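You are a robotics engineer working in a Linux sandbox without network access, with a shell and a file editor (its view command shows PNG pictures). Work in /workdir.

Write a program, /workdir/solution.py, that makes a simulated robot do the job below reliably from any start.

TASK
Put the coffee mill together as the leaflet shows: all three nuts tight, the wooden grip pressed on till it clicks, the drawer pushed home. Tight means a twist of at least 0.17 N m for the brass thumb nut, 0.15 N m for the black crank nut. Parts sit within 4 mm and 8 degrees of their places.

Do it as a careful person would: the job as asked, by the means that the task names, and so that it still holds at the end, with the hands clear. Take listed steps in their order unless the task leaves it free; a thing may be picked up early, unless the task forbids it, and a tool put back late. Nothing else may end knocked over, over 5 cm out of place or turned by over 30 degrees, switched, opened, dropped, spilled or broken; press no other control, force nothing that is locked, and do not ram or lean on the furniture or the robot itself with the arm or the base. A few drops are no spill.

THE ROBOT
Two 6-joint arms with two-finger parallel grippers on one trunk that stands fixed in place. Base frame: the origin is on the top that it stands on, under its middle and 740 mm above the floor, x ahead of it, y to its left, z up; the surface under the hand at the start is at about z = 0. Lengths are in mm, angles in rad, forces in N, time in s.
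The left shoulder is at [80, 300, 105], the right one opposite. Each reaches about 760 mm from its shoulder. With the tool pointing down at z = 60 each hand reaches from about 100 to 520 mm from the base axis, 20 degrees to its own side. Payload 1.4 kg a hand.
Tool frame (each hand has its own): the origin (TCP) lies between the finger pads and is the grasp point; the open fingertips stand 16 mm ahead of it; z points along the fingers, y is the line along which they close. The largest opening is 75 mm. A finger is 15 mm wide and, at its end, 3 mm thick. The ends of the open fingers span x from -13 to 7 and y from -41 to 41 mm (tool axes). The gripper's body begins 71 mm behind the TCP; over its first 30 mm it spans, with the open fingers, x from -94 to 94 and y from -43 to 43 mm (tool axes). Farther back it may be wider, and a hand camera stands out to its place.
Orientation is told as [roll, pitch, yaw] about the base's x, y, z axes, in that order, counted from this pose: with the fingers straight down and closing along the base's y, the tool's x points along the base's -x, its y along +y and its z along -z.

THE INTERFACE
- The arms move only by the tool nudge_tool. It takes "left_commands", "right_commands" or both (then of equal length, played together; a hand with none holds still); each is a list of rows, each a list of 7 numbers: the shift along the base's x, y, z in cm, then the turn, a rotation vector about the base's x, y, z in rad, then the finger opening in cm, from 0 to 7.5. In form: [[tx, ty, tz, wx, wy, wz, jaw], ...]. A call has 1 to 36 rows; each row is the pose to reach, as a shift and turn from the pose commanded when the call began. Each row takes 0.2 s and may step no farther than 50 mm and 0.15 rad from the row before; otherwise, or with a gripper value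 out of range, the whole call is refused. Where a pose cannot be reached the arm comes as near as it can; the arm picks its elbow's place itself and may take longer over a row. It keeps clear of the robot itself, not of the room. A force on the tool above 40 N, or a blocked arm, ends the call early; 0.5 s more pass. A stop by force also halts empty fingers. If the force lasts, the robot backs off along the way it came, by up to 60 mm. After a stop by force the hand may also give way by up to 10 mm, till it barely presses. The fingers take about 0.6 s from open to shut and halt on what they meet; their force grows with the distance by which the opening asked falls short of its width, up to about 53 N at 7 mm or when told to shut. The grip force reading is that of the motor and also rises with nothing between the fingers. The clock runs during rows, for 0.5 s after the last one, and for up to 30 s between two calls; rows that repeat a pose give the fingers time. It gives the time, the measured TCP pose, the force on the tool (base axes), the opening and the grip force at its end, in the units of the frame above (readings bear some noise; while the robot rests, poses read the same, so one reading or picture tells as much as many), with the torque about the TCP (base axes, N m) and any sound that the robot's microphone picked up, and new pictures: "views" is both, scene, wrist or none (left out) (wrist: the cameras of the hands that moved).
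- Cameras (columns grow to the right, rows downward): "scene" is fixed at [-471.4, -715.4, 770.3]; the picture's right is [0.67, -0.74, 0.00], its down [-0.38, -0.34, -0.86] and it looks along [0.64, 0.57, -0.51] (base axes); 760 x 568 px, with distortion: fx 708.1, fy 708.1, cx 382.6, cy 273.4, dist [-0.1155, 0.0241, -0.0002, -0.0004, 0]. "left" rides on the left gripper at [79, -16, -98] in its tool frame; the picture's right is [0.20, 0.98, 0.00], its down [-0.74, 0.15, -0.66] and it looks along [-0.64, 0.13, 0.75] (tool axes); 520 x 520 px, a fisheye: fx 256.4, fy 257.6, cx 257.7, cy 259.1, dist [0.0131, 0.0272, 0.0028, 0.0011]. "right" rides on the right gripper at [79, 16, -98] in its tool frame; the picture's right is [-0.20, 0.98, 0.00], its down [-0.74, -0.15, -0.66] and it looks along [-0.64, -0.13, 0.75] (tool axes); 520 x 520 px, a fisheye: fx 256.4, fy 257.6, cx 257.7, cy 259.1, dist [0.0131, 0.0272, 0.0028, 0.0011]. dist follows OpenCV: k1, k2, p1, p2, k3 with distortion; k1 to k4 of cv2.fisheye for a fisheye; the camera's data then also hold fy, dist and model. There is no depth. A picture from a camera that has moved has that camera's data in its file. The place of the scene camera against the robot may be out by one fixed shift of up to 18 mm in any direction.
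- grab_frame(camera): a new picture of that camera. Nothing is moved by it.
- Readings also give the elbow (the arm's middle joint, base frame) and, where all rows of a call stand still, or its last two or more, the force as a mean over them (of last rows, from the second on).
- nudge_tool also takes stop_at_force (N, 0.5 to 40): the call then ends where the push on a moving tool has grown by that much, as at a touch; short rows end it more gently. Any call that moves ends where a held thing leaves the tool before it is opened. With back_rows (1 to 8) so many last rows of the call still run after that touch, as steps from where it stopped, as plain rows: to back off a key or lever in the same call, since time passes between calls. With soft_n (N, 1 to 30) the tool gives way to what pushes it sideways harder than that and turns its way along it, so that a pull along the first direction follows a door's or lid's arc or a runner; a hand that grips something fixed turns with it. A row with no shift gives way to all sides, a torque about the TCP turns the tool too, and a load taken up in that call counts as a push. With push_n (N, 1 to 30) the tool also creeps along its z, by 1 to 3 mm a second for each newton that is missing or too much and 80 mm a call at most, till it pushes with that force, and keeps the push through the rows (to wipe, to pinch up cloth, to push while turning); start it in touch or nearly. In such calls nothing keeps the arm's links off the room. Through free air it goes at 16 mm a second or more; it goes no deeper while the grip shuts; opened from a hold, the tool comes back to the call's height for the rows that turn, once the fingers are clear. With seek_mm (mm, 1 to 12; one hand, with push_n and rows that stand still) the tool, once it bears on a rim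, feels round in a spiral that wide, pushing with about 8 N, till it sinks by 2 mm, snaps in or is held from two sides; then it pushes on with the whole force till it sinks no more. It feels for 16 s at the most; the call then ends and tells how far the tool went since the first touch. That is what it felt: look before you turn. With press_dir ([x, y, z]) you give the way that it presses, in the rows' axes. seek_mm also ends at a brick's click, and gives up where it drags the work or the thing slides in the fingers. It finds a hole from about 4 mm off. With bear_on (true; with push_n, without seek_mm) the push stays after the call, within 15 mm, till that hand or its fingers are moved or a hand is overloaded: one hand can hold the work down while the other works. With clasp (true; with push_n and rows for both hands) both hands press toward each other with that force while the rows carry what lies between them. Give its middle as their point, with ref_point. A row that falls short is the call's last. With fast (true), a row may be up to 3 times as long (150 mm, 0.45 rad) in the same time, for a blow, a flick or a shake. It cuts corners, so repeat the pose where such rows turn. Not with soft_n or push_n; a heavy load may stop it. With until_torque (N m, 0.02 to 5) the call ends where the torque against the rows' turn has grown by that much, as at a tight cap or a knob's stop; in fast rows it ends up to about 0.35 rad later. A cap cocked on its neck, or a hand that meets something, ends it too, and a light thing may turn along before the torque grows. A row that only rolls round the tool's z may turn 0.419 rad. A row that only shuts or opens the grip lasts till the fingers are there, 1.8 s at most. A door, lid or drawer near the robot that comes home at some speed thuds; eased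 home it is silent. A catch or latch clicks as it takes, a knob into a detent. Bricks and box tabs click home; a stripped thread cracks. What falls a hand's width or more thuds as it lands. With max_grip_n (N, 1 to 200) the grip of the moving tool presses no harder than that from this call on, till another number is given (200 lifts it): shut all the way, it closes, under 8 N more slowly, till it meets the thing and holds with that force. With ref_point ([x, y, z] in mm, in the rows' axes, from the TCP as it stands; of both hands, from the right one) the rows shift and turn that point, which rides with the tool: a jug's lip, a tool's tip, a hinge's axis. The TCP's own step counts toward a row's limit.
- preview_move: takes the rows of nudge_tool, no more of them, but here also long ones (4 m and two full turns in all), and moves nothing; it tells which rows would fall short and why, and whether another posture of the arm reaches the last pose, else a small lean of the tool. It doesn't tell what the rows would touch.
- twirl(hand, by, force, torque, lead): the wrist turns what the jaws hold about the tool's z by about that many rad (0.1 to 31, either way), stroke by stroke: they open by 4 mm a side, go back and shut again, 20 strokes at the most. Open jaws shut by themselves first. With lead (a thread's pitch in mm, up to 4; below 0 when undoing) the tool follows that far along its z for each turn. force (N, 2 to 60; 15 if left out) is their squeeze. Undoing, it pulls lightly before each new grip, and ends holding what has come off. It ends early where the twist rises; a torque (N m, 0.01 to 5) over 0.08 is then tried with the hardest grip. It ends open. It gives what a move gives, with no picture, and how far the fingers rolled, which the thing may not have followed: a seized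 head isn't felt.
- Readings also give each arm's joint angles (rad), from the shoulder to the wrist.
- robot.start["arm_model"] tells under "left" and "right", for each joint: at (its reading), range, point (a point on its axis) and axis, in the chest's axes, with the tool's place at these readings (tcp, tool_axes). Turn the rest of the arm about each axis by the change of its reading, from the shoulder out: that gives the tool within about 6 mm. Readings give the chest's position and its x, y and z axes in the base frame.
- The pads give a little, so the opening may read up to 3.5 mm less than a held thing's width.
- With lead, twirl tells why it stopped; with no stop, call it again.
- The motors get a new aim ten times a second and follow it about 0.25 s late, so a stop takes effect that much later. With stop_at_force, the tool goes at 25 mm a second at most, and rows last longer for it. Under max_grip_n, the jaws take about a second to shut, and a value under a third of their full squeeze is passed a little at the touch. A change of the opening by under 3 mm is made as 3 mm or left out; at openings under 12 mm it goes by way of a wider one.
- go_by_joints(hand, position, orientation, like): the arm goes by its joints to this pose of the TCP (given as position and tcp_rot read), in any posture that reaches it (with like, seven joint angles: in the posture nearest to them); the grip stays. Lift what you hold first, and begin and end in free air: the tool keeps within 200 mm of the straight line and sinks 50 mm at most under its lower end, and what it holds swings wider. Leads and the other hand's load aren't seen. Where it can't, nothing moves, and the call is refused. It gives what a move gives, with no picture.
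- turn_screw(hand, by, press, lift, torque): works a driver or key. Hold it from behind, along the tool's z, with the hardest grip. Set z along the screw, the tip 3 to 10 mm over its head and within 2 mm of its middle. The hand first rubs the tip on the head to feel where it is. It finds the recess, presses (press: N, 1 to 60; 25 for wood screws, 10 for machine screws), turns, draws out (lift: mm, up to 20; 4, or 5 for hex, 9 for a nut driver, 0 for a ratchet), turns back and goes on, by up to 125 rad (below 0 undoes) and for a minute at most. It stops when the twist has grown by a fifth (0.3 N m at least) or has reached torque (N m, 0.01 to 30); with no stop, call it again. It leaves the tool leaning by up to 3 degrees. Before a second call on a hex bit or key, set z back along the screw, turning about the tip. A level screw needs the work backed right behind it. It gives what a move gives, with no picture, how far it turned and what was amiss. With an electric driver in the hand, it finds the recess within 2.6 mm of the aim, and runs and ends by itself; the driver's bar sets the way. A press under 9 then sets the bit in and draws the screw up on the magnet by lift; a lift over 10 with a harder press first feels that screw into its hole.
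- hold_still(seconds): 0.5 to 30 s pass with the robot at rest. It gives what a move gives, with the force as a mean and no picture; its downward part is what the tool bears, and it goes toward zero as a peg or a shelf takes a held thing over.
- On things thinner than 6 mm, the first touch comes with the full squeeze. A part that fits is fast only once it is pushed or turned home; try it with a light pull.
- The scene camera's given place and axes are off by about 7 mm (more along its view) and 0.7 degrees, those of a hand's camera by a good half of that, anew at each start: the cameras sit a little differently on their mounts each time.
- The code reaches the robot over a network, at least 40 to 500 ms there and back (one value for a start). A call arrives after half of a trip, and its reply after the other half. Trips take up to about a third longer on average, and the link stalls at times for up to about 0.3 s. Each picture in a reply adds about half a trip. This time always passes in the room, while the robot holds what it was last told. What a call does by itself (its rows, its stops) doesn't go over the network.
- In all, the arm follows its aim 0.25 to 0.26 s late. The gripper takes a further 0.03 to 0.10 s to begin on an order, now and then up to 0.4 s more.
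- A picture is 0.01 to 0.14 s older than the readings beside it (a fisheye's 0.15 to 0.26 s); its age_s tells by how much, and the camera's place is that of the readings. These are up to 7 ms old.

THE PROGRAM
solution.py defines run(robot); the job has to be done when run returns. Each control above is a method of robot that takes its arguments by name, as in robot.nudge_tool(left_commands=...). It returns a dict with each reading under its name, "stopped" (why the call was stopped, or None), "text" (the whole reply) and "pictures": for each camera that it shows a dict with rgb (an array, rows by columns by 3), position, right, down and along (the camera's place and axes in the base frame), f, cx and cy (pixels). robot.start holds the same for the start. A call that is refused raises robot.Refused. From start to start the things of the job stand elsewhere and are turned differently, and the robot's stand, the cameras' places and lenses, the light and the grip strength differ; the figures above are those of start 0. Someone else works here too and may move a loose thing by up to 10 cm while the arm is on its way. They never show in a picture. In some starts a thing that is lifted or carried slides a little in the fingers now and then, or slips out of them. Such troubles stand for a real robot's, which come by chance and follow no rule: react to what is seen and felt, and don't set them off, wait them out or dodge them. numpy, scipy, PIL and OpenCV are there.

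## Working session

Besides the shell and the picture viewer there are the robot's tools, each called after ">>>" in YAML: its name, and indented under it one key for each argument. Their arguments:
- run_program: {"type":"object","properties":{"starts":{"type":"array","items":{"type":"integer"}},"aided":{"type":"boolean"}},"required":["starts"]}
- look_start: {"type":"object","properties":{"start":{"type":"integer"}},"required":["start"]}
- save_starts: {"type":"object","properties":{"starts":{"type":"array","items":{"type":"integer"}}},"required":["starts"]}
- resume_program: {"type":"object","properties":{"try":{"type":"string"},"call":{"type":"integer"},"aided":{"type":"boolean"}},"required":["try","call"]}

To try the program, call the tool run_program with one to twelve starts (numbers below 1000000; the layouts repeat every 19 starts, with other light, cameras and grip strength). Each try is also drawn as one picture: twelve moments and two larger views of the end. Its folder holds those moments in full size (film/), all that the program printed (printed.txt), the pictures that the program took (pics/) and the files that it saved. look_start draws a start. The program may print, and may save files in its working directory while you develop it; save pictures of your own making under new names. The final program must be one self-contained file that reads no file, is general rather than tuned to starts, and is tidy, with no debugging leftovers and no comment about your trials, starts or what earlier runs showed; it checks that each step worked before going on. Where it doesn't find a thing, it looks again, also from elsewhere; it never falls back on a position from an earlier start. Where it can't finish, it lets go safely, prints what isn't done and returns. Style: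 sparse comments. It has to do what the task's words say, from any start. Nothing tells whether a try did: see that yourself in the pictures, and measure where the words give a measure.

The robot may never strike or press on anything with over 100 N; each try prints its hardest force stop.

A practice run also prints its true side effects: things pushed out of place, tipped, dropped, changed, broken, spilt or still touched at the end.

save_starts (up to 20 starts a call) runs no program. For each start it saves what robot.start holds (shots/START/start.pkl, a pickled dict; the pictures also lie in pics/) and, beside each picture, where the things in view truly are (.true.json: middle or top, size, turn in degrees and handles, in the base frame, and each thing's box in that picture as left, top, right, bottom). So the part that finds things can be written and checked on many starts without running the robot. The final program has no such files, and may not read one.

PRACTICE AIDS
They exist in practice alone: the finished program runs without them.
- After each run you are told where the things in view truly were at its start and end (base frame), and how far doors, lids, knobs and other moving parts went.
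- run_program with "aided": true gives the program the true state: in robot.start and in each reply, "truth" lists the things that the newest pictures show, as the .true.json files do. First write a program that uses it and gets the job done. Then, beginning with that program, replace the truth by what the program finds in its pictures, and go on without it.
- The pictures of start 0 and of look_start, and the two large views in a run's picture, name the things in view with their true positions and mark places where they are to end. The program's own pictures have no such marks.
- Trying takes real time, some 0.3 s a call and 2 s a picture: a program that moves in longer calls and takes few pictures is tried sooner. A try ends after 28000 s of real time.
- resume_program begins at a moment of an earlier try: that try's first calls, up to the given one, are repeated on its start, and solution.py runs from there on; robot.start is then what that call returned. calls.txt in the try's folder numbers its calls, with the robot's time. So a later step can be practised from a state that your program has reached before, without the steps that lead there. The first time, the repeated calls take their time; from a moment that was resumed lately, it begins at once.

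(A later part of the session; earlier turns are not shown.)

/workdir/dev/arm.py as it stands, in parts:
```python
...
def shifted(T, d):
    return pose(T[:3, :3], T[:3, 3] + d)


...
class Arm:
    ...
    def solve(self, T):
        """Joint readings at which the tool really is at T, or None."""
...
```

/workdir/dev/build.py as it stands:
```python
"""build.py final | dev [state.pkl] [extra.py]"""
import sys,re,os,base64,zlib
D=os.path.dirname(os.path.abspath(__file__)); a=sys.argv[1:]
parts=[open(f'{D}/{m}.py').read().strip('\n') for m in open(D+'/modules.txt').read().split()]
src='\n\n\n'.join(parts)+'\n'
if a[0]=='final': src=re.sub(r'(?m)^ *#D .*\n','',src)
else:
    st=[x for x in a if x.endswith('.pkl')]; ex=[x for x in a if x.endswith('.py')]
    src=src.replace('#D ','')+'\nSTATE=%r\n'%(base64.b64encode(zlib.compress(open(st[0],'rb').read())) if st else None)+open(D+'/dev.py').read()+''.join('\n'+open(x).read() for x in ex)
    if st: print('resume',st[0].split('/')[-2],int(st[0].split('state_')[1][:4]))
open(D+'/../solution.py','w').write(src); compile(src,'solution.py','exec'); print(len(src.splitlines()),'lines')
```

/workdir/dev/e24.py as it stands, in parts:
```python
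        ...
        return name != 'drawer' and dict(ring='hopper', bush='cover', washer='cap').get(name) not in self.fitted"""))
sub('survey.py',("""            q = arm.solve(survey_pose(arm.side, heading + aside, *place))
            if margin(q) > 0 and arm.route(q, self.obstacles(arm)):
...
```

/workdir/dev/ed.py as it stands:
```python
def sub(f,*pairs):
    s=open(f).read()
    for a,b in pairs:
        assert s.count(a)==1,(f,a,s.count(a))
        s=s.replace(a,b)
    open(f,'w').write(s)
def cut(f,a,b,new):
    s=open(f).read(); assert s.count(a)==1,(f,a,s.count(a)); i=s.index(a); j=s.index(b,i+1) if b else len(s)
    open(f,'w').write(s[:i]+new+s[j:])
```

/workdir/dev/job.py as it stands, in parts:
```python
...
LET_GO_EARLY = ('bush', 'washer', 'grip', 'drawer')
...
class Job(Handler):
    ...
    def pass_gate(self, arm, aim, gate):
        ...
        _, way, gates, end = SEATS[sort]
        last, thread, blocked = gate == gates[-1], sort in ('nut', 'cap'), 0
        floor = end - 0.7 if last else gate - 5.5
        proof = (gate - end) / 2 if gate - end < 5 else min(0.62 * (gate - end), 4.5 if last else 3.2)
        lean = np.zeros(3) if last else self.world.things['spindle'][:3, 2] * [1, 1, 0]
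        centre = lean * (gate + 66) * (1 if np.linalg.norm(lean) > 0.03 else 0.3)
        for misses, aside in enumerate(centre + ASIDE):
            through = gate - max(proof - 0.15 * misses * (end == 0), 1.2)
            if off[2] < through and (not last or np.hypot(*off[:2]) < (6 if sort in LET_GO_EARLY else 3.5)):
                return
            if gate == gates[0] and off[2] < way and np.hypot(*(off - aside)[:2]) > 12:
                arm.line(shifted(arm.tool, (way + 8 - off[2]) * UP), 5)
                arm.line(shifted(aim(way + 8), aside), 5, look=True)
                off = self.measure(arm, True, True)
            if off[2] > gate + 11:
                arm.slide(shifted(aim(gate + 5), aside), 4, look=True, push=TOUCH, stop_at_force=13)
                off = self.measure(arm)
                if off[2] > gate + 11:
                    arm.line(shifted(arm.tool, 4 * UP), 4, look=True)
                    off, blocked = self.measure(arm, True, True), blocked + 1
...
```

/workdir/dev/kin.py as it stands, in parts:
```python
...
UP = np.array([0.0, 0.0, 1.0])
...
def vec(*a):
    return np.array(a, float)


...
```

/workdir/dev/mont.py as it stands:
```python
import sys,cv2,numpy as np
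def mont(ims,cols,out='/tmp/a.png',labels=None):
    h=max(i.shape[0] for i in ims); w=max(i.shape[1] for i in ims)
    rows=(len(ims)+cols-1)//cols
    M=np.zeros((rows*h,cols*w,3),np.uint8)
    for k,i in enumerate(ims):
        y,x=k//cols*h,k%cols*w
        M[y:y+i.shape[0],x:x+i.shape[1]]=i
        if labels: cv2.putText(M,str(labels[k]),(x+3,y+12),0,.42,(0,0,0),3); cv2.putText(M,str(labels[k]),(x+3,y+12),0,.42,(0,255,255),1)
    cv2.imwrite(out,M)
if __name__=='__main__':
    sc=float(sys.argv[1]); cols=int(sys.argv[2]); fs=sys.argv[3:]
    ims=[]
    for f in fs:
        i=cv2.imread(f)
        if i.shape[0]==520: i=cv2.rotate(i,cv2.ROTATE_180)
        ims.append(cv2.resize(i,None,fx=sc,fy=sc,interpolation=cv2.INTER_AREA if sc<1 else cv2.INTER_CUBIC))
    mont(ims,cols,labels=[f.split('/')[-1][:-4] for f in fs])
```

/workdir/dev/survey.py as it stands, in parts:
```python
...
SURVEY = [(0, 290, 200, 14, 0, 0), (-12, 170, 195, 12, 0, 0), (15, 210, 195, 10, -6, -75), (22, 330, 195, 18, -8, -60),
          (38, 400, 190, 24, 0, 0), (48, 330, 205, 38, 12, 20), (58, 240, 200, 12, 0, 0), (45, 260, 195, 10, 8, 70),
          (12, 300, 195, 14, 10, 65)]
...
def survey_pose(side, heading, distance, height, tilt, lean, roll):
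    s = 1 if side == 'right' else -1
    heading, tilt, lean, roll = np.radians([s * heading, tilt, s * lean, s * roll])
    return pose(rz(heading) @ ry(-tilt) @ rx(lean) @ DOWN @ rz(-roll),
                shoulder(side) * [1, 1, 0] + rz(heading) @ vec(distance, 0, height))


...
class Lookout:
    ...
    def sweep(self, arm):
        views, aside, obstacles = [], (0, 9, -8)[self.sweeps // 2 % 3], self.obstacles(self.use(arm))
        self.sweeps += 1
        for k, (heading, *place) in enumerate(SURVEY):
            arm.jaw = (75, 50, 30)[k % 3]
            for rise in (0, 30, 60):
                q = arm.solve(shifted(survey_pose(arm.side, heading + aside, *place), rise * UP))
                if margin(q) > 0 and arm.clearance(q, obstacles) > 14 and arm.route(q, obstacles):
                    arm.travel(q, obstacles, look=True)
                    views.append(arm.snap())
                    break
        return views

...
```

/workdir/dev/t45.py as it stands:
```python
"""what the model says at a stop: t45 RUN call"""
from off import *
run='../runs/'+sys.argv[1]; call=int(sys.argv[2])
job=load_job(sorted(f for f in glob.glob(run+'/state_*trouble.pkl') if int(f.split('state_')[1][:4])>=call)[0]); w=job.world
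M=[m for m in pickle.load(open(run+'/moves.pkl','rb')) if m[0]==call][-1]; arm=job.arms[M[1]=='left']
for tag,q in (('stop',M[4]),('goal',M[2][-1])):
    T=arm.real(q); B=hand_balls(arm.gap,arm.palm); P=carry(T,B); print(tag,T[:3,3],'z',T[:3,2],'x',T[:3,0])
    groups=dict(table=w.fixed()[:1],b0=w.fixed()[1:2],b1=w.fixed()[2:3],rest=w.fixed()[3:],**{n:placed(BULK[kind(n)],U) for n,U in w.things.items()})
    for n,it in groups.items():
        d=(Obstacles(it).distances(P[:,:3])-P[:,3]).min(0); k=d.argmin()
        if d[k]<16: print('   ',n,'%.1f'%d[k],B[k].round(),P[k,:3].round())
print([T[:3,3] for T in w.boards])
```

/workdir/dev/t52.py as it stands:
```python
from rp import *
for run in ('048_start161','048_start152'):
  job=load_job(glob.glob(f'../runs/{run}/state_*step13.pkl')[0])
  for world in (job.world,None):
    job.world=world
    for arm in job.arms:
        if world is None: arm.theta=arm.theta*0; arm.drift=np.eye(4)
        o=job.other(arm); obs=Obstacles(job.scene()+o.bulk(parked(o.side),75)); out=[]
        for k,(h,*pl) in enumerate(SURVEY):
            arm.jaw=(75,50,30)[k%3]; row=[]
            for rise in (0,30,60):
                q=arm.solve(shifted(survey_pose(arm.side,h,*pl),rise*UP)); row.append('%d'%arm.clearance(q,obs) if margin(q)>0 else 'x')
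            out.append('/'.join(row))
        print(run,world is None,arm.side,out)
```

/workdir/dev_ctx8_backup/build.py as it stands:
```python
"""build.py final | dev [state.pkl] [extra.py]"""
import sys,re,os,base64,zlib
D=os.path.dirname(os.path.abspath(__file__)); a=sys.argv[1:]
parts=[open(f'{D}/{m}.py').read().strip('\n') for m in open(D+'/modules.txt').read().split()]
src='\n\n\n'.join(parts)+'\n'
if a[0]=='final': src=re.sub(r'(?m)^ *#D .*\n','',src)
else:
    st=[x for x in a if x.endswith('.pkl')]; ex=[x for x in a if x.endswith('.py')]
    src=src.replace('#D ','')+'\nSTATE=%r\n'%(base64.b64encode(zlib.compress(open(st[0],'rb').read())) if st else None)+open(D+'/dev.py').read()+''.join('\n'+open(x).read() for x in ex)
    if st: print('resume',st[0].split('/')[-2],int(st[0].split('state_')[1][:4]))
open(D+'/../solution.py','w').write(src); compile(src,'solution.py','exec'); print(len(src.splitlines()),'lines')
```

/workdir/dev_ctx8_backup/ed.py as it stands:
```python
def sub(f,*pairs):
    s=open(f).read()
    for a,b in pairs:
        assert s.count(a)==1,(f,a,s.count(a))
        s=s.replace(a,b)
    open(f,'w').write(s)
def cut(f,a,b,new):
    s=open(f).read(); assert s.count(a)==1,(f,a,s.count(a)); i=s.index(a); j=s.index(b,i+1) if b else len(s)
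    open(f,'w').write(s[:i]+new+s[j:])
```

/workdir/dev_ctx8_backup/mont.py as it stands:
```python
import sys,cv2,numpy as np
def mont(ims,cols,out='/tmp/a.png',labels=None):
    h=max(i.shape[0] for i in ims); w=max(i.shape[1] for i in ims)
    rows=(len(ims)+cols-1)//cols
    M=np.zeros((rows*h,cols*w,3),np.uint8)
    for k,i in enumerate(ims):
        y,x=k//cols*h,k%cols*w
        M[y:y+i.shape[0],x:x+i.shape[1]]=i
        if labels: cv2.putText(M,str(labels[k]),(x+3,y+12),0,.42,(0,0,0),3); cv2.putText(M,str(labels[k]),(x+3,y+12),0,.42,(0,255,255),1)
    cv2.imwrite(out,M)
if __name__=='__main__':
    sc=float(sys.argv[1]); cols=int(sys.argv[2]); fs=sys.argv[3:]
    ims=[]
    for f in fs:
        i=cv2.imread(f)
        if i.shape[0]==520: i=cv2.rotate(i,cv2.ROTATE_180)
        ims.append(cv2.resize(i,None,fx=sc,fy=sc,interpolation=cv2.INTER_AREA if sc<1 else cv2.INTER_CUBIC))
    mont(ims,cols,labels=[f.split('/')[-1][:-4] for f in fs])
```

```bash
cd /workdir/dev; cat > e25.py <<'EOF'
from ed import *
sub('survey.py',("""        for k, (heading, *place) in enumerate(SURVEY):""","""        for k, place in enumerate(SURVEY):"""),
("""            for rise in (0, 30, 60):
                q = arm.solve(shifted(survey_pose(arm.side, heading + aside, *place), rise * UP))
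""","""            for rise in (0, 25, 50):
                q = arm.solve(survey_pose(arm.side, *vec(aside, 0, rise, rise / 2, 0, 0) + place))
"""))
EOF
python e25.py; python build.py dev; sed -i 's/for rise in (0,30,60)/for rise in (0,25,50)/; s/shifted(survey_pose(arm.side,h,\*pl),rise\*UP)/survey_pose(arm.side,*vec(0,0,rise,rise\/2,0,0)+[h,*pl])/' t52.py; ./py t52.py; OBS=1 ./lg 048_start152 200 84 95; OBS=1 ./lg 048_start152 200 400 412
```

```text
2905 lines
048_start161 False right ['25/25/25', '25/25/25', '25/25/25', '25/25/25', '25/25/25', '25/25/25', '25/25/25', '25/25/25', '25/25/25']
048_start161 False left ['25/25/25', '25/25/25', '25/25/25', '25/25/25', '25/25/25', '25/25/25', '-5/18/25', '-8/6/25', '25/25/25']
048_start161 True right ['25/25/25', '25/25/25', '25/25/25', '25/25/25', '24/25/25', '25/25/25', '25/25/25', '25/25/25', '25/25/25']
048_start161 True left ['25/25/25', '25/25/25', '25/25/25', '25/25/25', '24/25/25', '25/25/25', '25/25/25', '25/25/25', '25/25/25']
048_start152 False right ['25/25/25', '25/25/25', '25/25/25', '25/25/25', '25/25/25', '-1/19/25', '25/25/25', '22/25/25', '25/25/25']
048_start152 False left ['25/25/25', '25/25/25', '25/25/25', '25/25/25', '25/25/25', '3/23/25', '25/25/25', '25/25/25', '25/25/25']
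048_start152 True right ['25/25/25', '25/25/25', '25/25/25', '25/25/25', '24/25/25', '25/25/25', '25/25/25', '25/25/25', '25/25/25']
048_start152 True left ['25/25/25', '25/25/25', '25/25/25', '25/25/25', '24/25/25', '25/25/25', '25/25/25', '25/25/25', '25/25/25']
[85] obs [-0.12 -0.33 0.56][-0.5 -0.8 -0. ] mill [0.26 0.74 0. ] (spindle [-0.03 -0.01 -0.11][ 0.1 -0.6 -2. ]) (hopper [-0.62 -0.31 0.27][ 0.2 -0.1 0.3]) spi:26 hop:54 bod:60
[85] check hopper 0.54 [-0.57 -0.2 0.27] 0.27 [([284 27 110] [84 136] 141 0)]
[85] ===== 4 first thumb nut
[85] ---- checkpoint step4
[87] obs [ 0.15 0.61 -0.14][-0.3 -0.4 -0.3] mill [ 1.11 -1.53 -0.01] (spindle [0. 0. 0.][0. 0. 0.]) (hopper [-0.01 0.11 0.27][-0. 0.1 0. ]) hop:57 bod:58 boa:73
[87] locate nut1 [(0 0.60 3.21 3.21) (54 0.44 1.58 1.58) (180 0.36 1.43 1.43) (90 0.35 1.11 1.11)] [([236 -96 18] [8 27] -31 0) ([207 -142 18] [8 27] -16 0)]
[87] plan nut1 right 4.51 8.76 10 [-1.42 0. 17.81]
[88] obs [-3.7 -2.34 -0.41][-0.6 -0.2 -0.2] mill [-1.81 -1.2 0. ] (spindle [0. 0. 0.][0. 0. 0.]) (hopper [-0.34 0.36 0.28][0.1 0.1 0.1]) (nut1 [-3.12 0.94 -0.18][-0.8 -0.6 0.1]) hop:64 bod:57 nut:63 b
[90] TROUBLE the fingers met something on their way to the thumb nut
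[90] ---- checkpoint trouble
[93] obs [-1.64 3.22 -0.75][-0.4 -0.6 -0.2] mill [ 0.74 0.55 -0. ] (spindle [0.02 0.01 0.02][-0.4 0.8 -0.3]) (hopper [-0.43 -0.08 -0.01][0.1 0.1 0.2]) spi:22 hop:51 bod:60 boa:66 boa:89
[95] obs [ 0.75 -0.66 0. ][-0.6 -0.4 -0.4] mill [ 1.02 0.58 -0. ] (spindle [0. 0. 0.][0. 0. 0.]) (hopper [-0.18 0.14 0.25][-0.1 0. 0.1]) hop:55 bod:55 boa:74
[95] locate nut1 [(0 0.60 3.07 3.07) (180 0.41 1.83 1.83) (54 0.43 1.48 1.48) (90 0.36 1.18 1.18)] [([236 -96 18] [8 27] -31 0) ([207 -142 18] [8 27] -16 0)]
[95] plan nut1 right 4.56 8.91 10 [-1.42 0. 17.81]
[400] sink 7.66 4.70 None
[401] obs [ 0.2 0.18 -1.6 ][ 0.1 -0.2 -0. ] mill [-0.44 -0.41 0. ] washer [ 0.12 -0.24 -0.05][0.1 0.1 0. ] 0.08 (crank [ 0.47 -0.65 -0.1 ][ 1.7 -0.3 -0.2]) spi:13 hop:57 nut:51 nut:54 cov:65 cra:46 bo
[401] at [ 1.32 -0.66 5.34] 0.08 [2.30 4.10 2.30] [([284 25 171] [169 172] -5 0)]
[403] obs [ 0.11 0.1 -0.92][ 0.3 -0.4 -0. ] mill [-0.24 -0.21 0. ] (crank [-0.08 -0.5 -0.1 ][ 1.1 -2.3 -0.1]) (washer [ 0.36 -0.65 -1.63][ 1.1 -2.1 -0. ]) spi:19 hop:57 nut:51 nut:62 cov:60 cra:48 was
[403] check washer 0.47 [ 0.41 -0.62 -1.63] 2.35 [([284 25 164] [161 166] -5 5)]
[403] ===== 10 crank nut
[403] ---- checkpoint step10
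[404] obs [-1.52 -0.28 0.95][-0.1 -0.3 -0. ] mill [-0.5 2.38 -0.01] (crank [0. 0. 0.][0. 0. 0.]) hop:45 nut:38 bod:61 boa:86
[404] locate cap [(0 0.72 3.96 3.96) (60 0.62 3.18 3.18) (96 0.41 2.11 2.11) (180 0.25 0.46 0.46)] [([270 -238 20] [8 32] 11 0)]
[405] obs [-0.46 -0.51 0.09][ 0. -0.4 0. ] mill [0. 0. 0.] (crank [0. 0. 0.][0. 0. 0.]) boa:85
[405] locate cap [(0 0.71 4 7.96) (60 0.60 3.10 6.27) (96 0.33 1.17 3.28) (180 0.23 0.31 0.78)] [([270 -238 20] [8 32] 11 0)]
[406] obs [ 0.57 -1.09 -0.17][-0.3 -0.3 -0.6] mill [0.51 1.31 0. ] (crank [0. 0. 0.][0. 0. 0.]) hop:63 bod:65 boa:91
[406] locate cap NOT SEEN 0.01
[406] plan cap right 5.55 30.87 30 [-2.17 0. 18.66]
[407] obs [-0.9 -1.41 1.17][ 0. -0.3 -0.1] mill [-0.74 -2.68 0.02] (crank [0. 0. 0.][0. 0. 0.]) (cap [ 1. -2.17 0.11][-0. -0.1 0. ]) bod:61 cap:3 boa:77
[407] guesses cap [-1.29 -1.45 -1.45][-83.3 -87.6 -88.4]
[408] obs [ 0.72 -0.37 1.54][ 0.3 -0.7 -0.1] mill [-1.34 -0.96 -0. ] (crank [0. 0. 0.][0. 0. 0.]) (cap [ 0.48 -0.59 0.04][0.1 0. 0. ]) bod:62 cap:5 boa:75
[408] TROUBLE the crank nut is no longer where it was seen
[408] ---- checkpoint trouble
[410] obs [-0.87 3.61 -0.64][-0.5 -0.4 -0.4] mill [ 0.39 2.39 -0.01] (crank [-0.49 -0.3 -0.14][ 3. -0.5 0.2]) spi:11 hop:52 nut:49 cov:62 cra:48 was:22 bod:64 boa:74 boa:87
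[412] obs [-0.42 -1.53 0.38][-0.3 -0.1 -0.5] mill [-0.95 -2.9 0.02] (crank [0. 0. 0.][0. 0. 0.]) hop:35 nut:43 bod:60 boa:89
[412] locate cap NOT SEEN 0
```

```bash
cd /workdir/dev; ./py t45.py 048_start152 90; grep -n "^8[89] \|^9[01] " ../runs/048_start152/trace.txt | cut -c1-300; OBS=0 ./lg 048_start157 200 322 420 | grep -v "sink\|peck\|push on" | cut -c1-170
```

```text
stop [220.93 -98.94  34.44] z [ 0.11  0.09 -0.99] x [-0.89 -0.44 -0.14]
    b0 9.3 [  6. -20.  14.   2.] [ 226. -119.   19.]
    body 3.9 [-50.  31. -47.  10.] [247. -53.  89.]
    nut1 6.2 [ -6. -20.  14.   2.] [ 237. -113.   21.]
goal [225.19 -97.12  28.12] z [ 0.13  0.08 -0.99] x [-0.89 -0.44 -0.15]
    table 11.2 [  6. -20.  14.   2.] [ 231. -117.   13.]
    b0 3.2 [  6. -20.  14.   2.] [ 231. -117.   13.]
    body 1.4 [-50.  31. -47.  10.] [250. -51.  83.]
    nut1 6.3 [-1. 21. 10.  2.] [218. -77.  19.]
    hopper 14.3 [-72.  48. -84.  16.] [257. -30. 123.]
[array([ 273.87, -210.3 ,    0.  ]), array([272.32, 251.77,   0.  ])]
88:88 nudge_tool right (15, [-1.84, -0.61, -0.21, -0.08, 0.08, -0.95, 6.03]) {'views': 'wrist'} [226.3, -101.5, 65.5] [1.4, 0.2, 0.5] [-0.04, 0.06, 0.05] 59.8 None {}
89:89 nudge_tool right (3, [0.31, 0.58, -2.14, 0.0, -0.0, -0.0, 3.83]) {'views': 'none', 'stop_at_force': 22} [229.6, -96.3, 44.2] [0.1, -1.3, 1.6] [-0.02, 0.04, 0.07] 37.8 None {}
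90:90 nudge_tool right (5, [0.1, 0.19, -1.81, 0.01, 0.01, 0.01, 3.83]) {'views': 'none', 'stop_at_force': 14} [228.9, -95.4, 33.8] [-2.2, -2.9, 0.4] [0.0, 0.01, 0.0] 37.8 stopped in row 5 (right hand): the force on the tool changed by as much as was asked; the commanded pose now lies on the row's li
91:91 nudge_tool right (6, [-0.05, -0.22, 3.65, -0.0, 0.0, 0.01, 3.83]) {'views': 'none', 'stop_at_force': 20} [231.1, -94.2, 70.4] [0.8, 0.7, -1.9] [0.06, -0.06, -0.06] 37.8 None {}
[322] obs [-2.62 0.66 0.56][-0.5 -0.7 0.3] mill [-3.59 1.95 -0.01] (spindle [0. 0. 0.][0. 0. 0.]) (hopper [ 0.11 -0.04 0.02][-0. -0. 0.]) hop:55 nut:33 bod:56 boa:71 boa:
[322] locate bush [(0 0.57 2.88 2.88) (63 0.41 1.70 1.70) (90 0.26 0.45 0.45) (180 0.22 0.19 0.19)] [([233 -161 17] [8 25] 87 0)]
[322] plan bush right 3.15 30.73 30 [-3.48 0. 21.23]
[323] obs [-1.84 -0.4 0.8 ][-0.5 -0.3 -0.6] mill [ 2.31 -1.71 -0. ] (spindle [ 0.02 -0.01 0. ][ 0.4 1.2 -1.1]) (hopper [-0.24 0.03 0.17][-0.1 0. -0. ]) (bush [ 0.21 -0.96
[326] gripped bush 22.10 23.90 [-0.3 -0.39 -1.09][-0.3 0.1 0.1]
[326] obs [-1.26 -0.7 -0.4 ][-0.2 -0.5 -0.2] mill [-0.8 -1.11 0. ] (spindle [0. 0. 0.][0. 0. 0.]) (hopper [-0.04 -0. 0.08][-0. -0. -0.]) (bush [ 0.72 0.76 -0.53][ 0.9 -0.
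[326] in hand [-1.75 0.03 -0.04][ 0.1 -1.5 0.5] -0.46
[328] slipped 0.51 0.51 [0.54] [ 0.9 -0.22 -1.02][ 0.1 2.3 -0. ]
[328] obs [-2.06 -0.2 -2.31][-0.8 -0.1 0.1] mill [ 4.63 0.45 -0.01] bush [ 0.08 -0.23 -0.08][ 0.1 0.6 -0. ] -0.50 (spindle [-0.04 0.03 -0.01][ 0.2 0. -2.6]) (hopper [-0.0
[328] at mill 0.60
[329] watch left [-172.99 116.25 -51.04] [ 0.62 0.76 -0.17]
[329] obs [5.62 0.77 5.8 ][-0.3 -0.4 -0.9] mill [-0. -0. 0.] (spindle [-0.01 -0. 0.03][ 1.1 -0.9 -4. ]) (hopper [-0.11 -0.5 0.32][-0.1 -0. -0.2]) (bush [0.5 0.47 0.59][-0
[329] cross [0.31 0.53] [ 1.23 0.11 -1.61][ 0. 1.8 -0.1] -2.03
[330] obs [-0.45 -0.42 -2.44][-1.2 0.1 -0. ] mill [1.02 0.94 0. ] bush [-0.02 -0.07 -0.03][-0. 0.1 0. ] -0.06 (spindle [-0.05 0.04 -0.02][ 0.3 0.2 -1.4]) (hopper [ 0.08 -
[330] at [-4.67 2.73 49.36] 1.29 [5.10 5.40 3.20] [([315 120 183] [175 192] 70 1)]
[334] obs [-0.28 0.96 0.05][-0.3 -0.4 0. ] mill [ 0.62 -2.15 -0. ] bush [ 0.03 -0.07 -0.03][ 0.2 -0.2 -0.2] -0.35 (spindle [-0.05 0.04 -0.06][0.6 0.6 0.5]) (hopper [ 0.15
[334] at [-0.29 12.82 39.79] 2.81 [0.40 1.90 9.40] [([318 128 174] [165 183] 71 3)]
[335] slipped 0.37 0.36 [0.38] [-0.36 -0.09 0.24][ 0.3 -1.3 -0.3]
[335] obs [-0.18 0.37 -0.57][-0.3 -0.5 -0. ] mill [ 0.41 -0.83 0. ] bush [ 0.11 -0.06 -0.03][ 0.2 -0.2 -0.2] -0.59 (spindle [-0.02 0.01 -0.03][ 0.2 -0.1 4.3]) (hopper [ 0
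[336] obs [ 8.14 -1.94 5.86][-0.7 -0.5 -0.7] mill [-0. 0. 0.] (spindle [ 0.01 -0. 0.02][0.2 0.2 6.4]) (hopper [-0.04 -0.54 0.24][ 0. 0. -0.2]) (bush [-0.65 -1.47 -0.41][-
[336] cross [0.34 0.37] [ 0.67 0.12 -0.95][ 0.1 -0. -0.1] -1.17
[336] at [-1.39 11.48 44.02] 2.45 [-2.50 -3.60 -3.70] [([317 127 177] [168 186] 71 2)]
[338] obs [-0.03 0.08 -0.4 ][-0.5 -0.5 -0. ] mill [ 0.07 -0.18 0. ] bush [-0.03 -0.01 0. ][ 0.1 -0. -0.1] 0.26 (spindle [-0.04 0.05 -0.02][-0.2 1.2 -0.1]) (hopper [ 0.02 
[338] at [ 2.22 13.21 40.33] 3.18 [-0.20 1.20 3.50] [([321 129 174] [165 183] 70 3)]
[339] slipped 0.44 0.43 [0.43] [-0.02 -0.01 0.06][ 0.1 -0.1 -0.1]
[339] obs [ 0. -0.06 -0.77][-0.4 -0.4 0. ] mill [-0.01 0.14 -0. ] bush [ 0.08 -0.01 0.01][ 0.1 0.1 -0.1] -0.15 (spindle [-0.04 0.03 -0.04][ 0.1 -0. 3.2]) (hopper [ 0.02 -
[340] obs [ 8.12 -2.4 6.11][-0.7 -0.6 -0.7] mill [-0. 0. 0.] (spindle [-0.01 -0. 0.07][ 1.1 -0.8 -3.5]) (hopper [-0.11 -0.54 0.21][-0. 0. -0.2]) (bush [0.46 0.19 0.27][0.
[340] cross [0.34 0.44] [-0.46 -0.02 0.55][-0.1 -0.2 0.1] 0.71
[340] at [ 2.13 13.13 42.99] 3.30 [-2.80 -5.60 -3.60] [([321 128 177] [168 186] 70 3)]
[341] obs [-0.07 0.31 0.8 ][-0.1 -0.5 -0. ] mill [ 0.16 -0.69 0. ] bush [ 0.08 -0. -0.01][ 0.1 0. -0.1] -0.49 (spindle [-0.01 0.03 0.07][-0.8 1. 5. ]) (hopper [ 0.03 -0.7
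[341] at [ 4.3 14.33 39.86] 3.10 [1 1.80 10.10] [([323 129 174] [165 183] 71 3)]
[342] slipped 0.42 0.42 [0.42] [ 0.08 -0.04 -0.16][ 0.2 -0.1 -0.2]
[342] obs [ 0.05 0.01 -0.52][-0.3 -0.5 0. ] mill [-0.11 -0.03 -0. ] bush [ 0.03 0.01 -0.02][ 0.2 -0. -0.2] -0.48 (spindle [-0.07 0.04 -0.1 ][ 1.1 -0.5 -1.6]) (hopper [ 0.
[343] obs [ 8.19 -3.1 6.1 ][-0.8 -0.6 -0.7] mill [-0. 0. 0.] (spindle [-0. -0.01 0.1 ][0.4 0. 3.8]) (hopper [-0.06 -0.51 0.24][-0. 0. -0.2]) (bush [-0.19 -0.95 -0.75][-0.
[343] cross [0.34 0.42] [ 0.35 0.07 -0.4 ][ 0. 0.3 -0.1] -0.53
[343] at [ 3.95 12.92 42.03] 2.53 [-3.10 -3.50 -3.50] [([322 128 176] [167 185] 71 2)]
[344] obs [ 0.07 -0.22 0.41][-0.5 -0.6 0. ] mill [-0.16 0.48 -0. ] bush [ 0.03 0.01 -0.02][ 0.1 -0. -0.1] -0.41 (spindle [-0.02 0.01 -0.07][0.5 0.2 1.1]) (hopper [ 0.06 -
[344] at [ 3.09 10.5 40.09] 2.68 [2.20 3.20 9.40] [([322 127 174] [165 183] 70 3)]
[345] slipped 0.38 0.38 [0.39] [-0. -0.03 -0.12][ 0.1 -0.2 -0.1]
[345] obs [ 0.05 0.03 -0.66][-0.4 -0.5 0. ] mill [-0.11 -0.06 -0. ] bush [ 0.02 -0. -0.02][ 0.1 0. -0.1] -0.37 (spindle [-0.06 0.04 -0.04][ 0.7 0.1 -3. ]) (hopper [ 0.1 -
[346] obs [ 7.95 -2.69 6.09][-0.8 -0.6 -0.7] mill [-0. 0. 0.] (spindle [0. 0. 0.09][0.1 0.2 5.9]) (hopper [-0.07 -0.55 0.22][-0. 0. -0.2]) (bush [-0.12 -0.59 -0.37][0.1 0
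[346] cross [0.34 0.38] [ 0.02 -0.06 -0.11][-0.1 -0.1 0. ] -0.10
[346] at [ 2.91 10.44 43.3 ] 2.29 [-3.50 -4.50 -3.40] [([321 126 177] [168 186] 70 2)]
[347] obs [ 0.45 -0.28 0.84][-0.1 -0.5 -0. ] mill [-1.01 0.63 0. ] bush [0.03 0.08 0.03][-0.1 0.1 0.1] 0.02 (spindle [0.01 0.03 0.1 ][-1.3 1. 3.7]) (hopper [ 0. -0.86 0.0
[347] at [ 4.79 13.5 40.16] 3.58 [1.70 2.30 11.10] [([324 129 174] [165 183] 70 4)]
[348] slipped 0.39 0.39 [0.39] [-0.01 0.13 0.01][-0.1 -0.1 0.1]
[348] obs [ 0.18 -0.2 -0.81][-0.4 -0.4 -0. ] mill [-0.42 0.45 0. ] bush [0.01 0.09 0.02][-0.1 -0. 0.1] -0.14 (spindle [-0.01 0.03 0.06][-0.7 0.7 3.8]) (hopper [ 0. -0.8 0
[349] obs [ 6.3 -1.92 6.15][-0.7 -0.6 -0.5] mill [-0. 0. 0.] (spindle [0.01 0.01 0.06][-0.5 0.7 4.4]) (hopper [-0.06 -0.58 0.23][ 0. 0. -0.3]) (bush [ 0.33 -0.34 -0.7 ][-
[349] cross [0.39 0.4 ] [-0.15 -0.04 0.21][-0.2 0. 0.1] 0.26
[349] at [ 4.07 12.04 40.21] 2.75 [-2.10 -4.80 -2.80] [([323 127 174] [165 183] 70 3)]
[349] TROUBLE the bush does not go down
[349] ---- checkpoint trouble
[353] slipped 0.52 0.52 [0.52] [-0.29 0.09 0.08][-0.2 -0.2 0.2]
[353] obs [ 1.45 -1.69 -1.34][-0.6 -0.4 0.4] mill [-1.43 2.55 -0.01] bush [-0.19 0.03 -0.04][-0.2 -0.1 0.2] 0.10 (spindle [0. 0. 0.][0. 0. 0.]) (hopper [ 0.07 -0.12 -0.16
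[355] put down bush [0.48 2.26 0.79][ 0.5 -0.2 -0.1] 0.65
[360] obs [ 0.34 2.25 -0.21][-0.3 -0. -0.4] mill [-2.55 0.06 0. ] (spindle [-0.01 -0.02 -0.01][ 0.4 -0.6 -0.4]) (hopper [ 0.05 -0.45 0.31][ 0.1 0.1 -0.2]) spi:25 hop:55 n
[361] obs [-0.52 1.98 -0.78][-0.3 -0. -0.6] mill [ 0.5 0.43 -0. ] (spindle [-0.04 0.04 -0.02][-0.6 -0.5 -0.7]) (hopper [-0.08 -0.42 0.37][-0.3 -0.2 0.6]) spi:31 hop:53 nu
[363] obs [-2.29 0.65 0.63][ 0. -0.3 0.5] mill [ 0.71 -1.28 0.01] (spindle [ 0. -0.01 -0.02][ 0.3 -0.3 -1. ]) (hopper [ 0.2 -0.84 -0.09][ 0.1 0.1 -0.2]) spi:31 hop:58 nut
[363] guesses spindle [1.38 1.27 1.24][70.9 66.5 65.5]
[363] spindle top [1.66 0.27] [([318 115 118] [62 173] -141 0) ([318 115 49] [0 97] -23 0)]
[364] obs [-0.6 -2.12 -1.39][-0.6 -0.5 0.1] mill [-0.68 1.46 -0. ] (spindle [0. 0. 0.][0. 0. 0.]) (hopper [ 0.14 -0.04 0.06][-0. 0. 0.1]) bod:66 boa:63 boa:61 cup:60
[364] locate bush [(0 0.67 3.65 3.65) (63 0.55 2.83 2.83) (90 0.32 0.97 0.97) (180 0.28 0.72 0.72)] [([172 -34 9] [0 17] 73 0)]
[365] obs [ 0.15 -3.4 -1.09][-0.9 -0.2 0.6] mill [ 1.93 -1.26 -0. ] (spindle [0. 0. 0.][0. 0. 0.]) (hopper [ 0.17 -0.19 0.08][0. 0. 0.]) bod:60 boa:75 boa:77
[365] locate bush [(0 0.69 3.75 7.39) (63 0.43 1.87 4.70) (90 0.38 1.28 2.25) (180 0.26 0.54 1.26)] [([172 -34 9] [0 17] 73 0)]
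[365] plan bush left 2.52 29.18 30 [-3.48 0. 21.23]
[367] obs [-1.09 0.88 -0.55][ 0.7 0.3 -0.7] mill [-0.32 -1.38 -0. ] (spindle [0. 0. 0.][0. 0. 0.]) (hopper [0. 0. 0.][0. 0. 0.]) (bush [ 0.18 -0.51 -0.01][-0.4 0. -0. ]) 
[371] gripped bush 22.80 23.90 [ 0.71 -1. 0.03][-0.3 0. -0.3]
[371] obs [-0.65 -0.61 -2.39][ 0.6 0. -0.5] mill [-2.12 0.11 -0. ] (spindle [0. 0. 0.][0. 0. 0.]) (hopper [0. 0. 0.][0. 0. 0.]) (bush [ 0.93 -0.47 0.13][-0.5 -0.3 -0.1]) 
[371] in hand [ 1.72 -0.04 -2.03][ 0.1 -0.5 0. ] 0.07
[373] slipped 0.47 0.47 [0.48] [-0.37 -0.08 0.19][ 0.3 -1.4 -0.3]
[373] obs [-0.7 -0.36 -1.31][ 0.3 0.6 -0.1] mill [1.59 0.81 0.01] bush [-0.07 -0.02 -0.02][ 0.2 -0.3 -0.2] -0.12 (spindle [-0.01 -0. 0.02][ 0.2 -0.7 -1.7]) (hopper [-0.05
[373] at mill 0.54
[374] watch right [-113.24 -177.57 -53.8 ] [ 0.9 -0.4 -0.16]
[374] obs [2.19 2.11 1.54][-0. -0.2 0.4] mill [-0. -0. -0.] (spindle [0. 0. 0.02][-0.3 -0. 2.6]) (hopper [ 0.38 -0.7 0.07][-0.2 -0.1 -0.1]) (bush [ 2.81 -1.14 0.61][-0. -
[374] cross [0.42 0.47] [-1.58 0.24 2. ][ 0.2 -1. -0.1] 2.55
[375] obs [ 0.68 -0.17 0.48][-0.2 0. 0. ] mill [-1.54 0.38 -0. ] bush [0.31 0.18 0.01][-0. 0.2 0. ] -0.27 (spindle [ 0.02 -0.02 0.06][ 0.5 0.8 -1.4]) (hopper [ 0. -0.58 0
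[375] at [ 3. -0.47 53.12] 0.53 [1.40 0.10 1] [([319 115 188] [179 197] 113 1)]
[378] obs [ 0.02 -0.27 0.06][ 0.1 0.2 -0. ] mill [-0.05 0.61 0. ] bush [0.49 0.15 0. ][ 0. -0. -0.] -1.26 (spindle [-0.01 -0.02 0.03][ 0.8 -0. -1.4]) (hopper [-0.02 -0.5 
[378] at [-0.23 -0.44 29.41] 0.29 [2.70 -2.20 2] [([317 115 165] [156 174] 113 1)]
[383] obs [ 0.49 -0.09 0.63][-0.1 -0. 0. ] mill [-1.1 0.2 -0. ] bush [0.35 0.17 0.05][ 0. -0.5 -0. ] 0.19 (spindle [ 0. -0.01 -0.04][ 0.8 0.1 -1.2]) (hopper [ 0.01 -0.62 
[383] at [ 2.32 -1.59 6.25] 0.75 [1.80 -0.70 1.10] [([319 114 142] [133 150] 113 1)]
[386] obs [ 0.07 -0.38 0.57][-0.4 -0.2 -0. ] mill [-0.15 0.85 0. ] (spindle [0.04 0.03 0.05][ 0.6 1.1 -2.8]) (hopper [ 0.03 -0.49 0.33][-0.1 0.1 -0.3]) (bush [-0.7 -0.21 
[386] check bush 0.67 [-0.55 -0.35 0.83] 1.42 [([318 114 135] [126 143] 112 0)]
[386] ===== 7 cover
[386] ---- checkpoint step7
[388] obs [2.05 3.72 0.88][-0.2 -0.8 0.2] mill [ 2.16 -1.17 -0.01] (spindle [0. 0. 0.][0. 0. 0.]) (hopper [ 0.33 -0.17 0.15][-0.1 -0. 0.1]) hop:52 nut:38 bod:66 boa:89
[388] locate cover [(0 0.63 6 6) (180 0.51 1.73 1.73)] [([325 -64 15] [8 21] -92 0)]
[388] plan cover right 3 30.36 30 [-4.46 0. 20.63]
[389] obs [-0.92 -1.38 -0.77][-1. 0.1 -0.2] mill [-1.11 0.3 0.01] (spindle [ 0.01 -0. -0.02][ 0.2 0.5 -0.1]) (hopper [ 0.12 -0.19 -0.03][ 0. -0.1 0. ]) (cover [-0.89 0.34
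[392] gripped cover 33.70 35.40 [ 0.04 -0.05 -0.35][-0.1 0.1 0.2]
[392] obs [ 2.42 1.84 -0.31][-0.5 -0.3 -0.2] mill [ 1.06 -0.08 0.01] (spindle [0. 0. 0.][0. 0. 0.]) (hopper [ 0.66 -0.41 0.31][-0.1 0.1 -0. ]) (cover [0.87 1.26 0.08][-0.
[392] in hand [ 3.74 -0.15 -0.93][0.5 0.7 0.1] -0.05
[394] slipped 0.67 0.68 [0.69] [-0.13 -0.02 0.38][ 0.1 0.7 -0.1]
[394] obs [-1.46 1. -1.05][-0.8 -0.3 0.2] mill [ 3.28 -2.26 -0.02] cover [-0.09 0.04 0.02][ 0. 0.3 -0. ] 0.12 (spindle [-0.03 0.04 0.02][-0.1 0.3 -1.7]) (hopper [-0.19 -0
[394] at mill 0.62
[395] watch left [-172.46 119.18 -53.6 ] [ 0.63 0.76 -0.18]
[395] obs [ 5.06 -0.94 4.63][-0.9 0. -0.4] mill [-0. 0. 0.] (spindle [-0.01 -0.02 -0.04][ 0.4 -0.1 -3.1]) (hopper [-0.05 -0.62 0.28][-0. 0. -0.3]) (cover [ 0.43 -1.96 -0.
[395] cross [0.58 0.68] [ 0.24 0.06 -0.26][-0.3 0.3 0.1] -0.35
[396] obs [-0.73 0.04 -1.88][-0.4 -0.5 0. ] mill [ 1.64 -0.09 -0.01] cover [0.03 0.04 0.05][ 0.2 -0.1 -0.2] 0.09 (spindle [-0.02 0.01 -0.06][ 0.6 -0. -0.6]) (hopper [ 0.1
[396] at [-2.16 -1.77 9. ] 0.43 [3.40 5.50 2.40] [([317 115 151] [144 158] -79 0)]
[400] obs [ 0.62 -0.05 -0.52][ 0. -0.8 -0. ] mill [-1.4 0.11 0. ] cover [0.04 0.05 0.05][ 0.2 -0.1 -0.2] 0.06 (spindle [-0.01 -0. -0.09][ 0.4 -0.4 -3.8]) (hopper [ 0.24 -
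[400] at [-0.37 -0.4 3.36] 0.31 [-1.40 -1.60 -0.50] [([318 115 145] [139 152] -79 0)]
[400] HELD UP
[403] obs [ 0.37 -0.09 -0.27][-0.1 -0.8 -0. ] mill [-0.82 0.19 0. ] cover [0.03 0.14 0.08][ 0.4 -0.2 -0.3] 0.10 (spindle [-0.01 -0. -0.08][ 0.1 -0.2 -2.5]) (hopper [ 0.26
[403] at [-0.49 -0.32 0.94] 0.46 [0.50 0.10 2.10] [([318 115 143] [136 149] -79 0)]
[406] obs [0.13 0.35 0.01][-0.4 -0.4 0. ] mill [-0.29 -0.79 -0. ] (cover [-0.13 0.34 0.67][-0.3 -0.4 -0. ]) spi:40 hop:51 nut:54 nut:46 cov:63 bod:65
[406] check cover 0.63 [-0.08 0.3 0.67] 0.54 [([318 115 143] [136 149] -79 0)]
[406] ===== 8 crank
[406] ---- checkpoint step8
[408] obs [-1.67 -0.54 1.34][-0.7 0.3 -0. ] mill [-2.37 -0.69 0. ] bod:46 boa:86 boa:58
[408] locate crank [(0 0.53 4.51 4.51)] [([420 -105 20] [1 39] 36 5)]
[408] shift crank 3.15 -> right [180. -38.92 0. ] None 9.16 25.78 25.78 3.15
[409] obs [ 0.26 0.04 -0.38][-0.9 0.5 -0.6] mill [-0.03 -1.44 0. ] (crank [-0.38 1.36 2.94][-1.7 3.6 -1. ]) hop:43 nut:38 bod:47 cra:52 boa:91
[413] gripped crank 10.50 31.22 [ 0.97 -0.39 -0.72][-0.1 -0.2 -0.3]
[413] obs [1.85 1.42 0.4 ][-0.1 0.2 0.4] mill [0.05 1.05 0. ] (crank [-1.77 2.09 1.07][ 1. 0.6 -5.4]) bod:46 cra:47 boa:93
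[413] in hand [ 4.48 4.35 -0. ][1.6 0.8 5.9] -1.30
[414] TROUBLE the crank slipped out of the fingers
[414] ---- checkpoint trouble
[417] obs [-0.06 2.2 -0.47][-0.4 0. -0.2] mill [-0.75 3.71 -0.01] spi:27 hop:51 nut:51 nut:58 cov:46 bod:65 boa:66 boa:73
[419] obs [1.41 0.73 1.38][-0.4 -0. -0.2] mill [ 0.9 -3.13 0.01] bod:45 boa:86
[419] locate crank [(0 0.53 4.41 4.41)] [([422 -102 20] [0 39] 34 5)]
[419] shift crank 4.01 -> right [165. -83.92 0. ] 0 4.44 4.01 0 0
[420] obs [0.65 0.59 0.43][-0.4 -0.1 -0.1] mill [-0.44 3.46 -0. ] (crank [-0.48 0.09 0.02][-2.6 2.4 0.5]) hop:47 nut:38 bod:53 cra:47 boa:92
```

```bash
cd /workdir/dev; cat > e26.py <<'EOF'
from ed import *
sub('job.py',("""            if off[2] < through and (not last or np.hypot(*off[:2]) < (6 if sort in LET_GO_EARLY else 3.5)):
                return
            if gate == gates[0] and off[2] < way and np.hypot(*(off - aside)[:2]) > 12:
""","""            astray = gate == gates[0] and np.hypot(*(off - aside)[:2]) > 9.5
            if off[2] < through and (np.hypot(*off[:2]) < (6 if sort in LET_GO_EARLY else 3.5) if last else not astray):
                return
            if astray and off[2] < way:
"""))
EOF
python e26.py; python build.py dev; ./lg 048_start155 200 560 600 | grep -v "sink\|peck\|push on\|^\S* obs" | cut -c1-170; ./lg 048_start159 200 38 100 | grep -v "sink\|peck\|push on\|^\S* obs" | cut -c1-170;  ./lg 048_start161 200 168 331 | grep -v "sink\|peck\|push on\|^\S* obs" | cut -c1-150 | tail -50
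```

```text
2906 lines
[563] turn crank -1.91
[563] ===== 13 drawer
[563] ---- checkpoint step13
[565] locate drawer [(0 0.65 8.16 8.16)] [([172 389 30] [-2 61] 175 12)]
[565] plan drawer left 4 2 10 [-1.42 -1.45 42.81]
[569] gripped drawer 11.20 11.30 [ 0.23 0.92 -1.38][0.2 0.2 0.1]
[569] in hand [ 0.02 0.27 -0.36][-0.4 -1. 0. ] 0.29
[571] ---- checkpoint trouble
[575] locate drawer NOT SEEN 0.36
[576] locate drawer [(0 0.39 2.09 2.09)] [([190 483 26] [-2 54] 172 5)]
[576] plan drawer left 1.61 5.46 0 [-1. -1.45 43. ]
[580] gripped drawer 3.20 11.30 [ 1.03 -0.92 -1.06][-0.2 0.1 0.3]
[580] TROUBLE the drawer was missed
[580] ---- checkpoint trouble
[586] locate drawer [(0 0.72 7.98 7.98)] [([187 486 23] [0 46] 174 0)]
[586] plan drawer left 2.60 0.38 0 [-1. -1.45 43. ]
[590] gripped drawer 11.20 11.30 [0.33 1.64 0.08][0.1 0.1 0.1]
[590] in hand [0.87 0.27 3.63][-0.4 -0.1 0.3] 0.30
[593] at mill 0.65
[594] at [ -0.98 6.62 103.56] 0.47 [-0.70 0.10 0.40] [([142 79 41] [18 65] -92 0)]
[594] back [-1.75 -9.07 5.92]
[595] at [ -2.61 2.32 100. ] 0.39 [-0.90 0.30 0.50] [([145 80 38] [14 62] -92 1)]
[595] back [-3.21 -5.5 2.65]
[596] at [-2.45 2. 99.53] 0.24 [-0.30 -2.60 0.20] [([146 80 37] [13 61] -92 1)]
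[596] back [-2.35 -5.03 1.94]
[597] at [-2.43 1.89 97.96] 0.14 [0.30 -3.20 -0.90] [([147 79 37] [13 61] -92 1)]
[597] back [-2.31 -3.46 1.77]
[598] at [-1.88 0.19 96.34] 0.15 [-0.50 -0.30 -0.20] [([149 79 35] [11 59] -92 1)]
[598] back [-2.15 -1.84 -0.01]
[599] at [-1.87 0.27 96.33] 0.12 [0.90 -3.10 -0.50] [([149 79 36] [11 60] -92 1)]
[599] back [-2.31 -1.83 0.09]
[600] at [-0.67 1.15 94.59] 1.84 [-6.10 -1.10 3.80] [([151 79 36] [12 59] -91 0)]
[600] HELD UP
[39] locate spindle [(97 0.39 2.23 2.23)] [([280 395 64] [8 119] -90 0)]
[39] shift spindle 96.77 -> right [165. -33.6 0. ] None 14.13 0 0 96.77
[40] guesses spindle [-0.5 -0.55 -0.77][-49.7 -51. -58.1]
[45] gripped spindle 11.20 48.51 [ 0.53 0.56 -1.62][ 0.1 -0.4 -0.3]
[45] in hand [ 4.41 -5.58 -1.17][-0.5 0.2 6.6] 0.79
[49] put down spindle [ 0.04 -0.77 -0.14][-0.2 0.3 0.3] 96.09
[53] locate spindle NOT SEEN 0.29
[54] locate spindle [(97 0.39 2.22 2.22)] [([280 395 64] [8 119] -90 0)]
[54] shift spindle 96.39 -> right [150. -93.6 0. ] -95 13.66 1.39 1.39 96.39
[55] guesses spindle [ 0.22 -0.19 -0.25][-28.5 -34.6 -38. ]
[56] TROUBLE the spindle is no longer where it was seen
[56] ---- checkpoint trouble
[60] locate spindle NOT SEEN 0.34
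[61] locate spindle NOT SEEN 0.33
[62] locate spindle NOT SEEN 0.30
[82] locate spindle [(0 0.47 2.60 2.60)] [([280 395 64] [8 119] -90 0)]
[82] plan spindle left 1.46 18.53 20 [-1.81 0. 71.6 ]
[88] gripped spindle 9 9.80 [ 0.68 -0.13 1.59][ 0.1 -0.1 0.4]
[88] in hand [ 2.19 -0.09 1.76][-0.1 0.3 -0.4] 0.26
[90] at mill 0.49
[91] watch right [-182.26 -115.34 -1.04] [ 0.73 -0.33 -0.6 ]
[91] cross [0.41 0.39] [-0.71 0.04 -0.93][-0.1 -2.2 0.5] -0.39
[92] at [-3.5 -0.34 15.33] 0.38 [0.90 -0.90 0.50] [([308 169 132] [76 188] -145 1)]
[97] at [ 0.95 -0.23 0.63] 1.40 [0.60 -1.90 7.60] [([310 171 118] [62 173] -144 0)]
[100] check spindle 0.49 [0.42 0.1 1.23] 0.32 [([310 170 118] [62 173] -144 0)]
[100] ===== 3 hopper
[100] ---- checkpoint step3
[168] check nut1 0.58 [-1. -0.29 1.5 ] 0.85 [([255 73 98] [89 108] -24 0)]
[168] ===== 5 second thumb nut
[168] ---- checkpoint step5
[170] locate nut2 [(0 0.64 3.41 3.41) (54 0.44 1.90 1.90) (90 0.30 0.92 0.92) (180 0.25 0.42 0.42)] [([255 73 98] [89 108] -24 0) ([165 -85 18] [8 27]
[170] plan nut2 left 4.42 19.80 20 [-2.67 0. 21.54]
[175] gripped nut2 23.60 24.30 [ 0.14 -0.54 -1.48][0.1 0.2 0.2]
[175] in hand [ 2.63 0.15 -3.3 ][-0.3 -0.1 0.2] -0.05
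[177] at mill 0.61
[178] watch right [ -57.69 -260.46 4.63] [ 0.85 -0.02 -0.53]
[178] cross [0.37 0.39] [-1.52 0.1 2.08][ 0.1 -0.4 -0. ] 2.57
[179] at [-1.25 0.43 12.92] 0.04 [-1.70 0.30 -0.40] [([255 73 98] [89 108] -24 0) ([162 170 111] [101 121] -30 0)]
[184] cross [0.25 0.41] [ 0.44 -0.03 -0.92][-0.2 -0.5 0.2] -1
[184] at [0.56 0.29 6.28] 0.45 [0.50 0.50 2.40] [([255 74 98] [89 108] -24 0) ([164 170 105] [95 114] -30 0)]
[186] first stroke 2.40 None [-0.15 1.68 7.31] [-1.70 0.80 5.10]
[189] check nut2 0.58 [0.03 0.38 0.78] 1.93 [([255 74 98] [89 108] -23 0) ([164 170 104] [95 114] -167 0)]
[190] at mill 0.62
[191] tighten nut2 left 1.22 20 7
[194] turn 0 False None 1.20 [-0.79 1.79 5.85] [-1.80 1.70 2] 0.06 24.20 [-0.18 0.24]
[319] turn 30 False stop4: the torque grew by the amount 0.25 [-1.6 0.73 1.82] [0.20 1.70 0.70] -0.18 23.90 [-1.03 1.84]
[321] true [([255 74 98] [89 108] -24 0) ([164 170 99] [89 108] -40 0)]
[324] turn 31 True stop19: the torque grew by the amount 0.42 [ 0.88 -0.8 0.59] [0.40 0.20 0.20] -0.06 23.20 [-1.03 1.84]
[326] true [([255 74 98] [89 108] -24 0) ([164 170 98] [89 108] -52 0)]
[329] turn 32 True stop4: the torque grew by the amount -0 [-1.01 0.13 0.85] [0.30 1.80 -0.40] 0 23.60 [-1.03 1.84]
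[331] check nut2 0.55 [0.04 0.51 1.19] 2.53 [([255 74 98] [89 108] -24 0) ([164 170 98] [89 108] -52 0)]
[331] ===== 6 bush
[331] ---- checkpoint step6
```

```bash
cd /workdir/dev; ./lg 048_start159 200 0 40 | cut -c1-150 | head -30; ls ../runs/048_start159/o0039* ../runs/048_start159/o0082* ../runs/048_start159/o004[05]*; python mont.py 1 3 ../runs/048_start159/o0039_locate*.png ../runs/048_start159/o0082_locate*.png ../runs/048_start159/o0045*.png
```

```text
[0] ===== 0 finding the parts
[0] ---- checkpoint step0
[22] hopper (0.41 [425.59 362.93 33.03] 0.48)
[22] drawer (0.42 [301.99 470.28 29.68] 0.33)
[22] cover (0.57 [330.41 -12.83 13.62] 0.40)
[22] dish (0.33 [ 493.55 -223.25 18.48] 2.41)
[22] spindle (0.39 [393.34 -70.92 16.98] 96.41)
[22] ring (0.51 [296.03 274.22 13.51] 21.58)
[22] crank (0.24 [389.05 -97.32 29.14] 16.27)
[22] washer (0.31 [ 334.04 -148.48 17.33] 0.19)
[22] nut1 (0.49 [270.97 3.32 16.4 ] 0.45)
[22] nut2 (0.44 [258.77 -99.14 16.16] 0.41)
[22] cap (0.46 [245.82 65.8 10.55] 1.12)
[22] bush (0.49 [297.81 84.5 8.5 ] 0.73)
[22] grip (0.36 [ 269. -153.17 24.2 ] 2.85)
[22] dish (0.33 [ 493.55 -223.25 18.48] 2.41)
[22] crank (0.24 [389.05 -97.32 29.14] 16.27)
[22] washer (0.31 [ 334.04 -148.48 17.33] 0.19)
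[22] opening 0.24 0.47
[22] opening 0.22 0.48
[22] ===== 1 ring burr
[22] ---- checkpoint step1
[23] locate ring [(22 0.63 4.68 4.68) (180 0.31 1.10 1.10)] [([295 276 15] [-2 32] 8 21)]
[23] plan ring left 4.32 3.62 20 [ 2.35 0. 21.85]
[27] gripped ring 42 43.40 [-0.06 -1.15 -1.72][ 0.1 -0.1 -0. ]
[27] in hand [-0.91 0.05 -2.84][-0.3 -0.4 0.5] 1.71
[29] at mill 0.59
[30] watch right [-126.8 -232.19 4.58] [ 0.02 0.29 -0.96]
[30] cross [0.4 0.55] [-0.84 -0.05 0.9 ][ 0.3 -0.9 0.2] 1.21
[31] at [ 2.04 -0.3 8.11] 0.23 [0.30 -1.30 0.70] [([312 170 101] [92 109] -3 1)]
../runs/048_start159/o0039_locate.pkl
../runs/048_start159/o0039_locate_spindle.png
../runs/048_start159/o0040_obs.pkl
../runs/048_start159/o0040_obs_spindle.png
../runs/048_start159/o0045_obs.pkl
../runs/048_start159/o0045_obs_spindle.png
../runs/048_start159/o0082_locate.pkl
../runs/048_start159/o0082_locate_spindle.png
```

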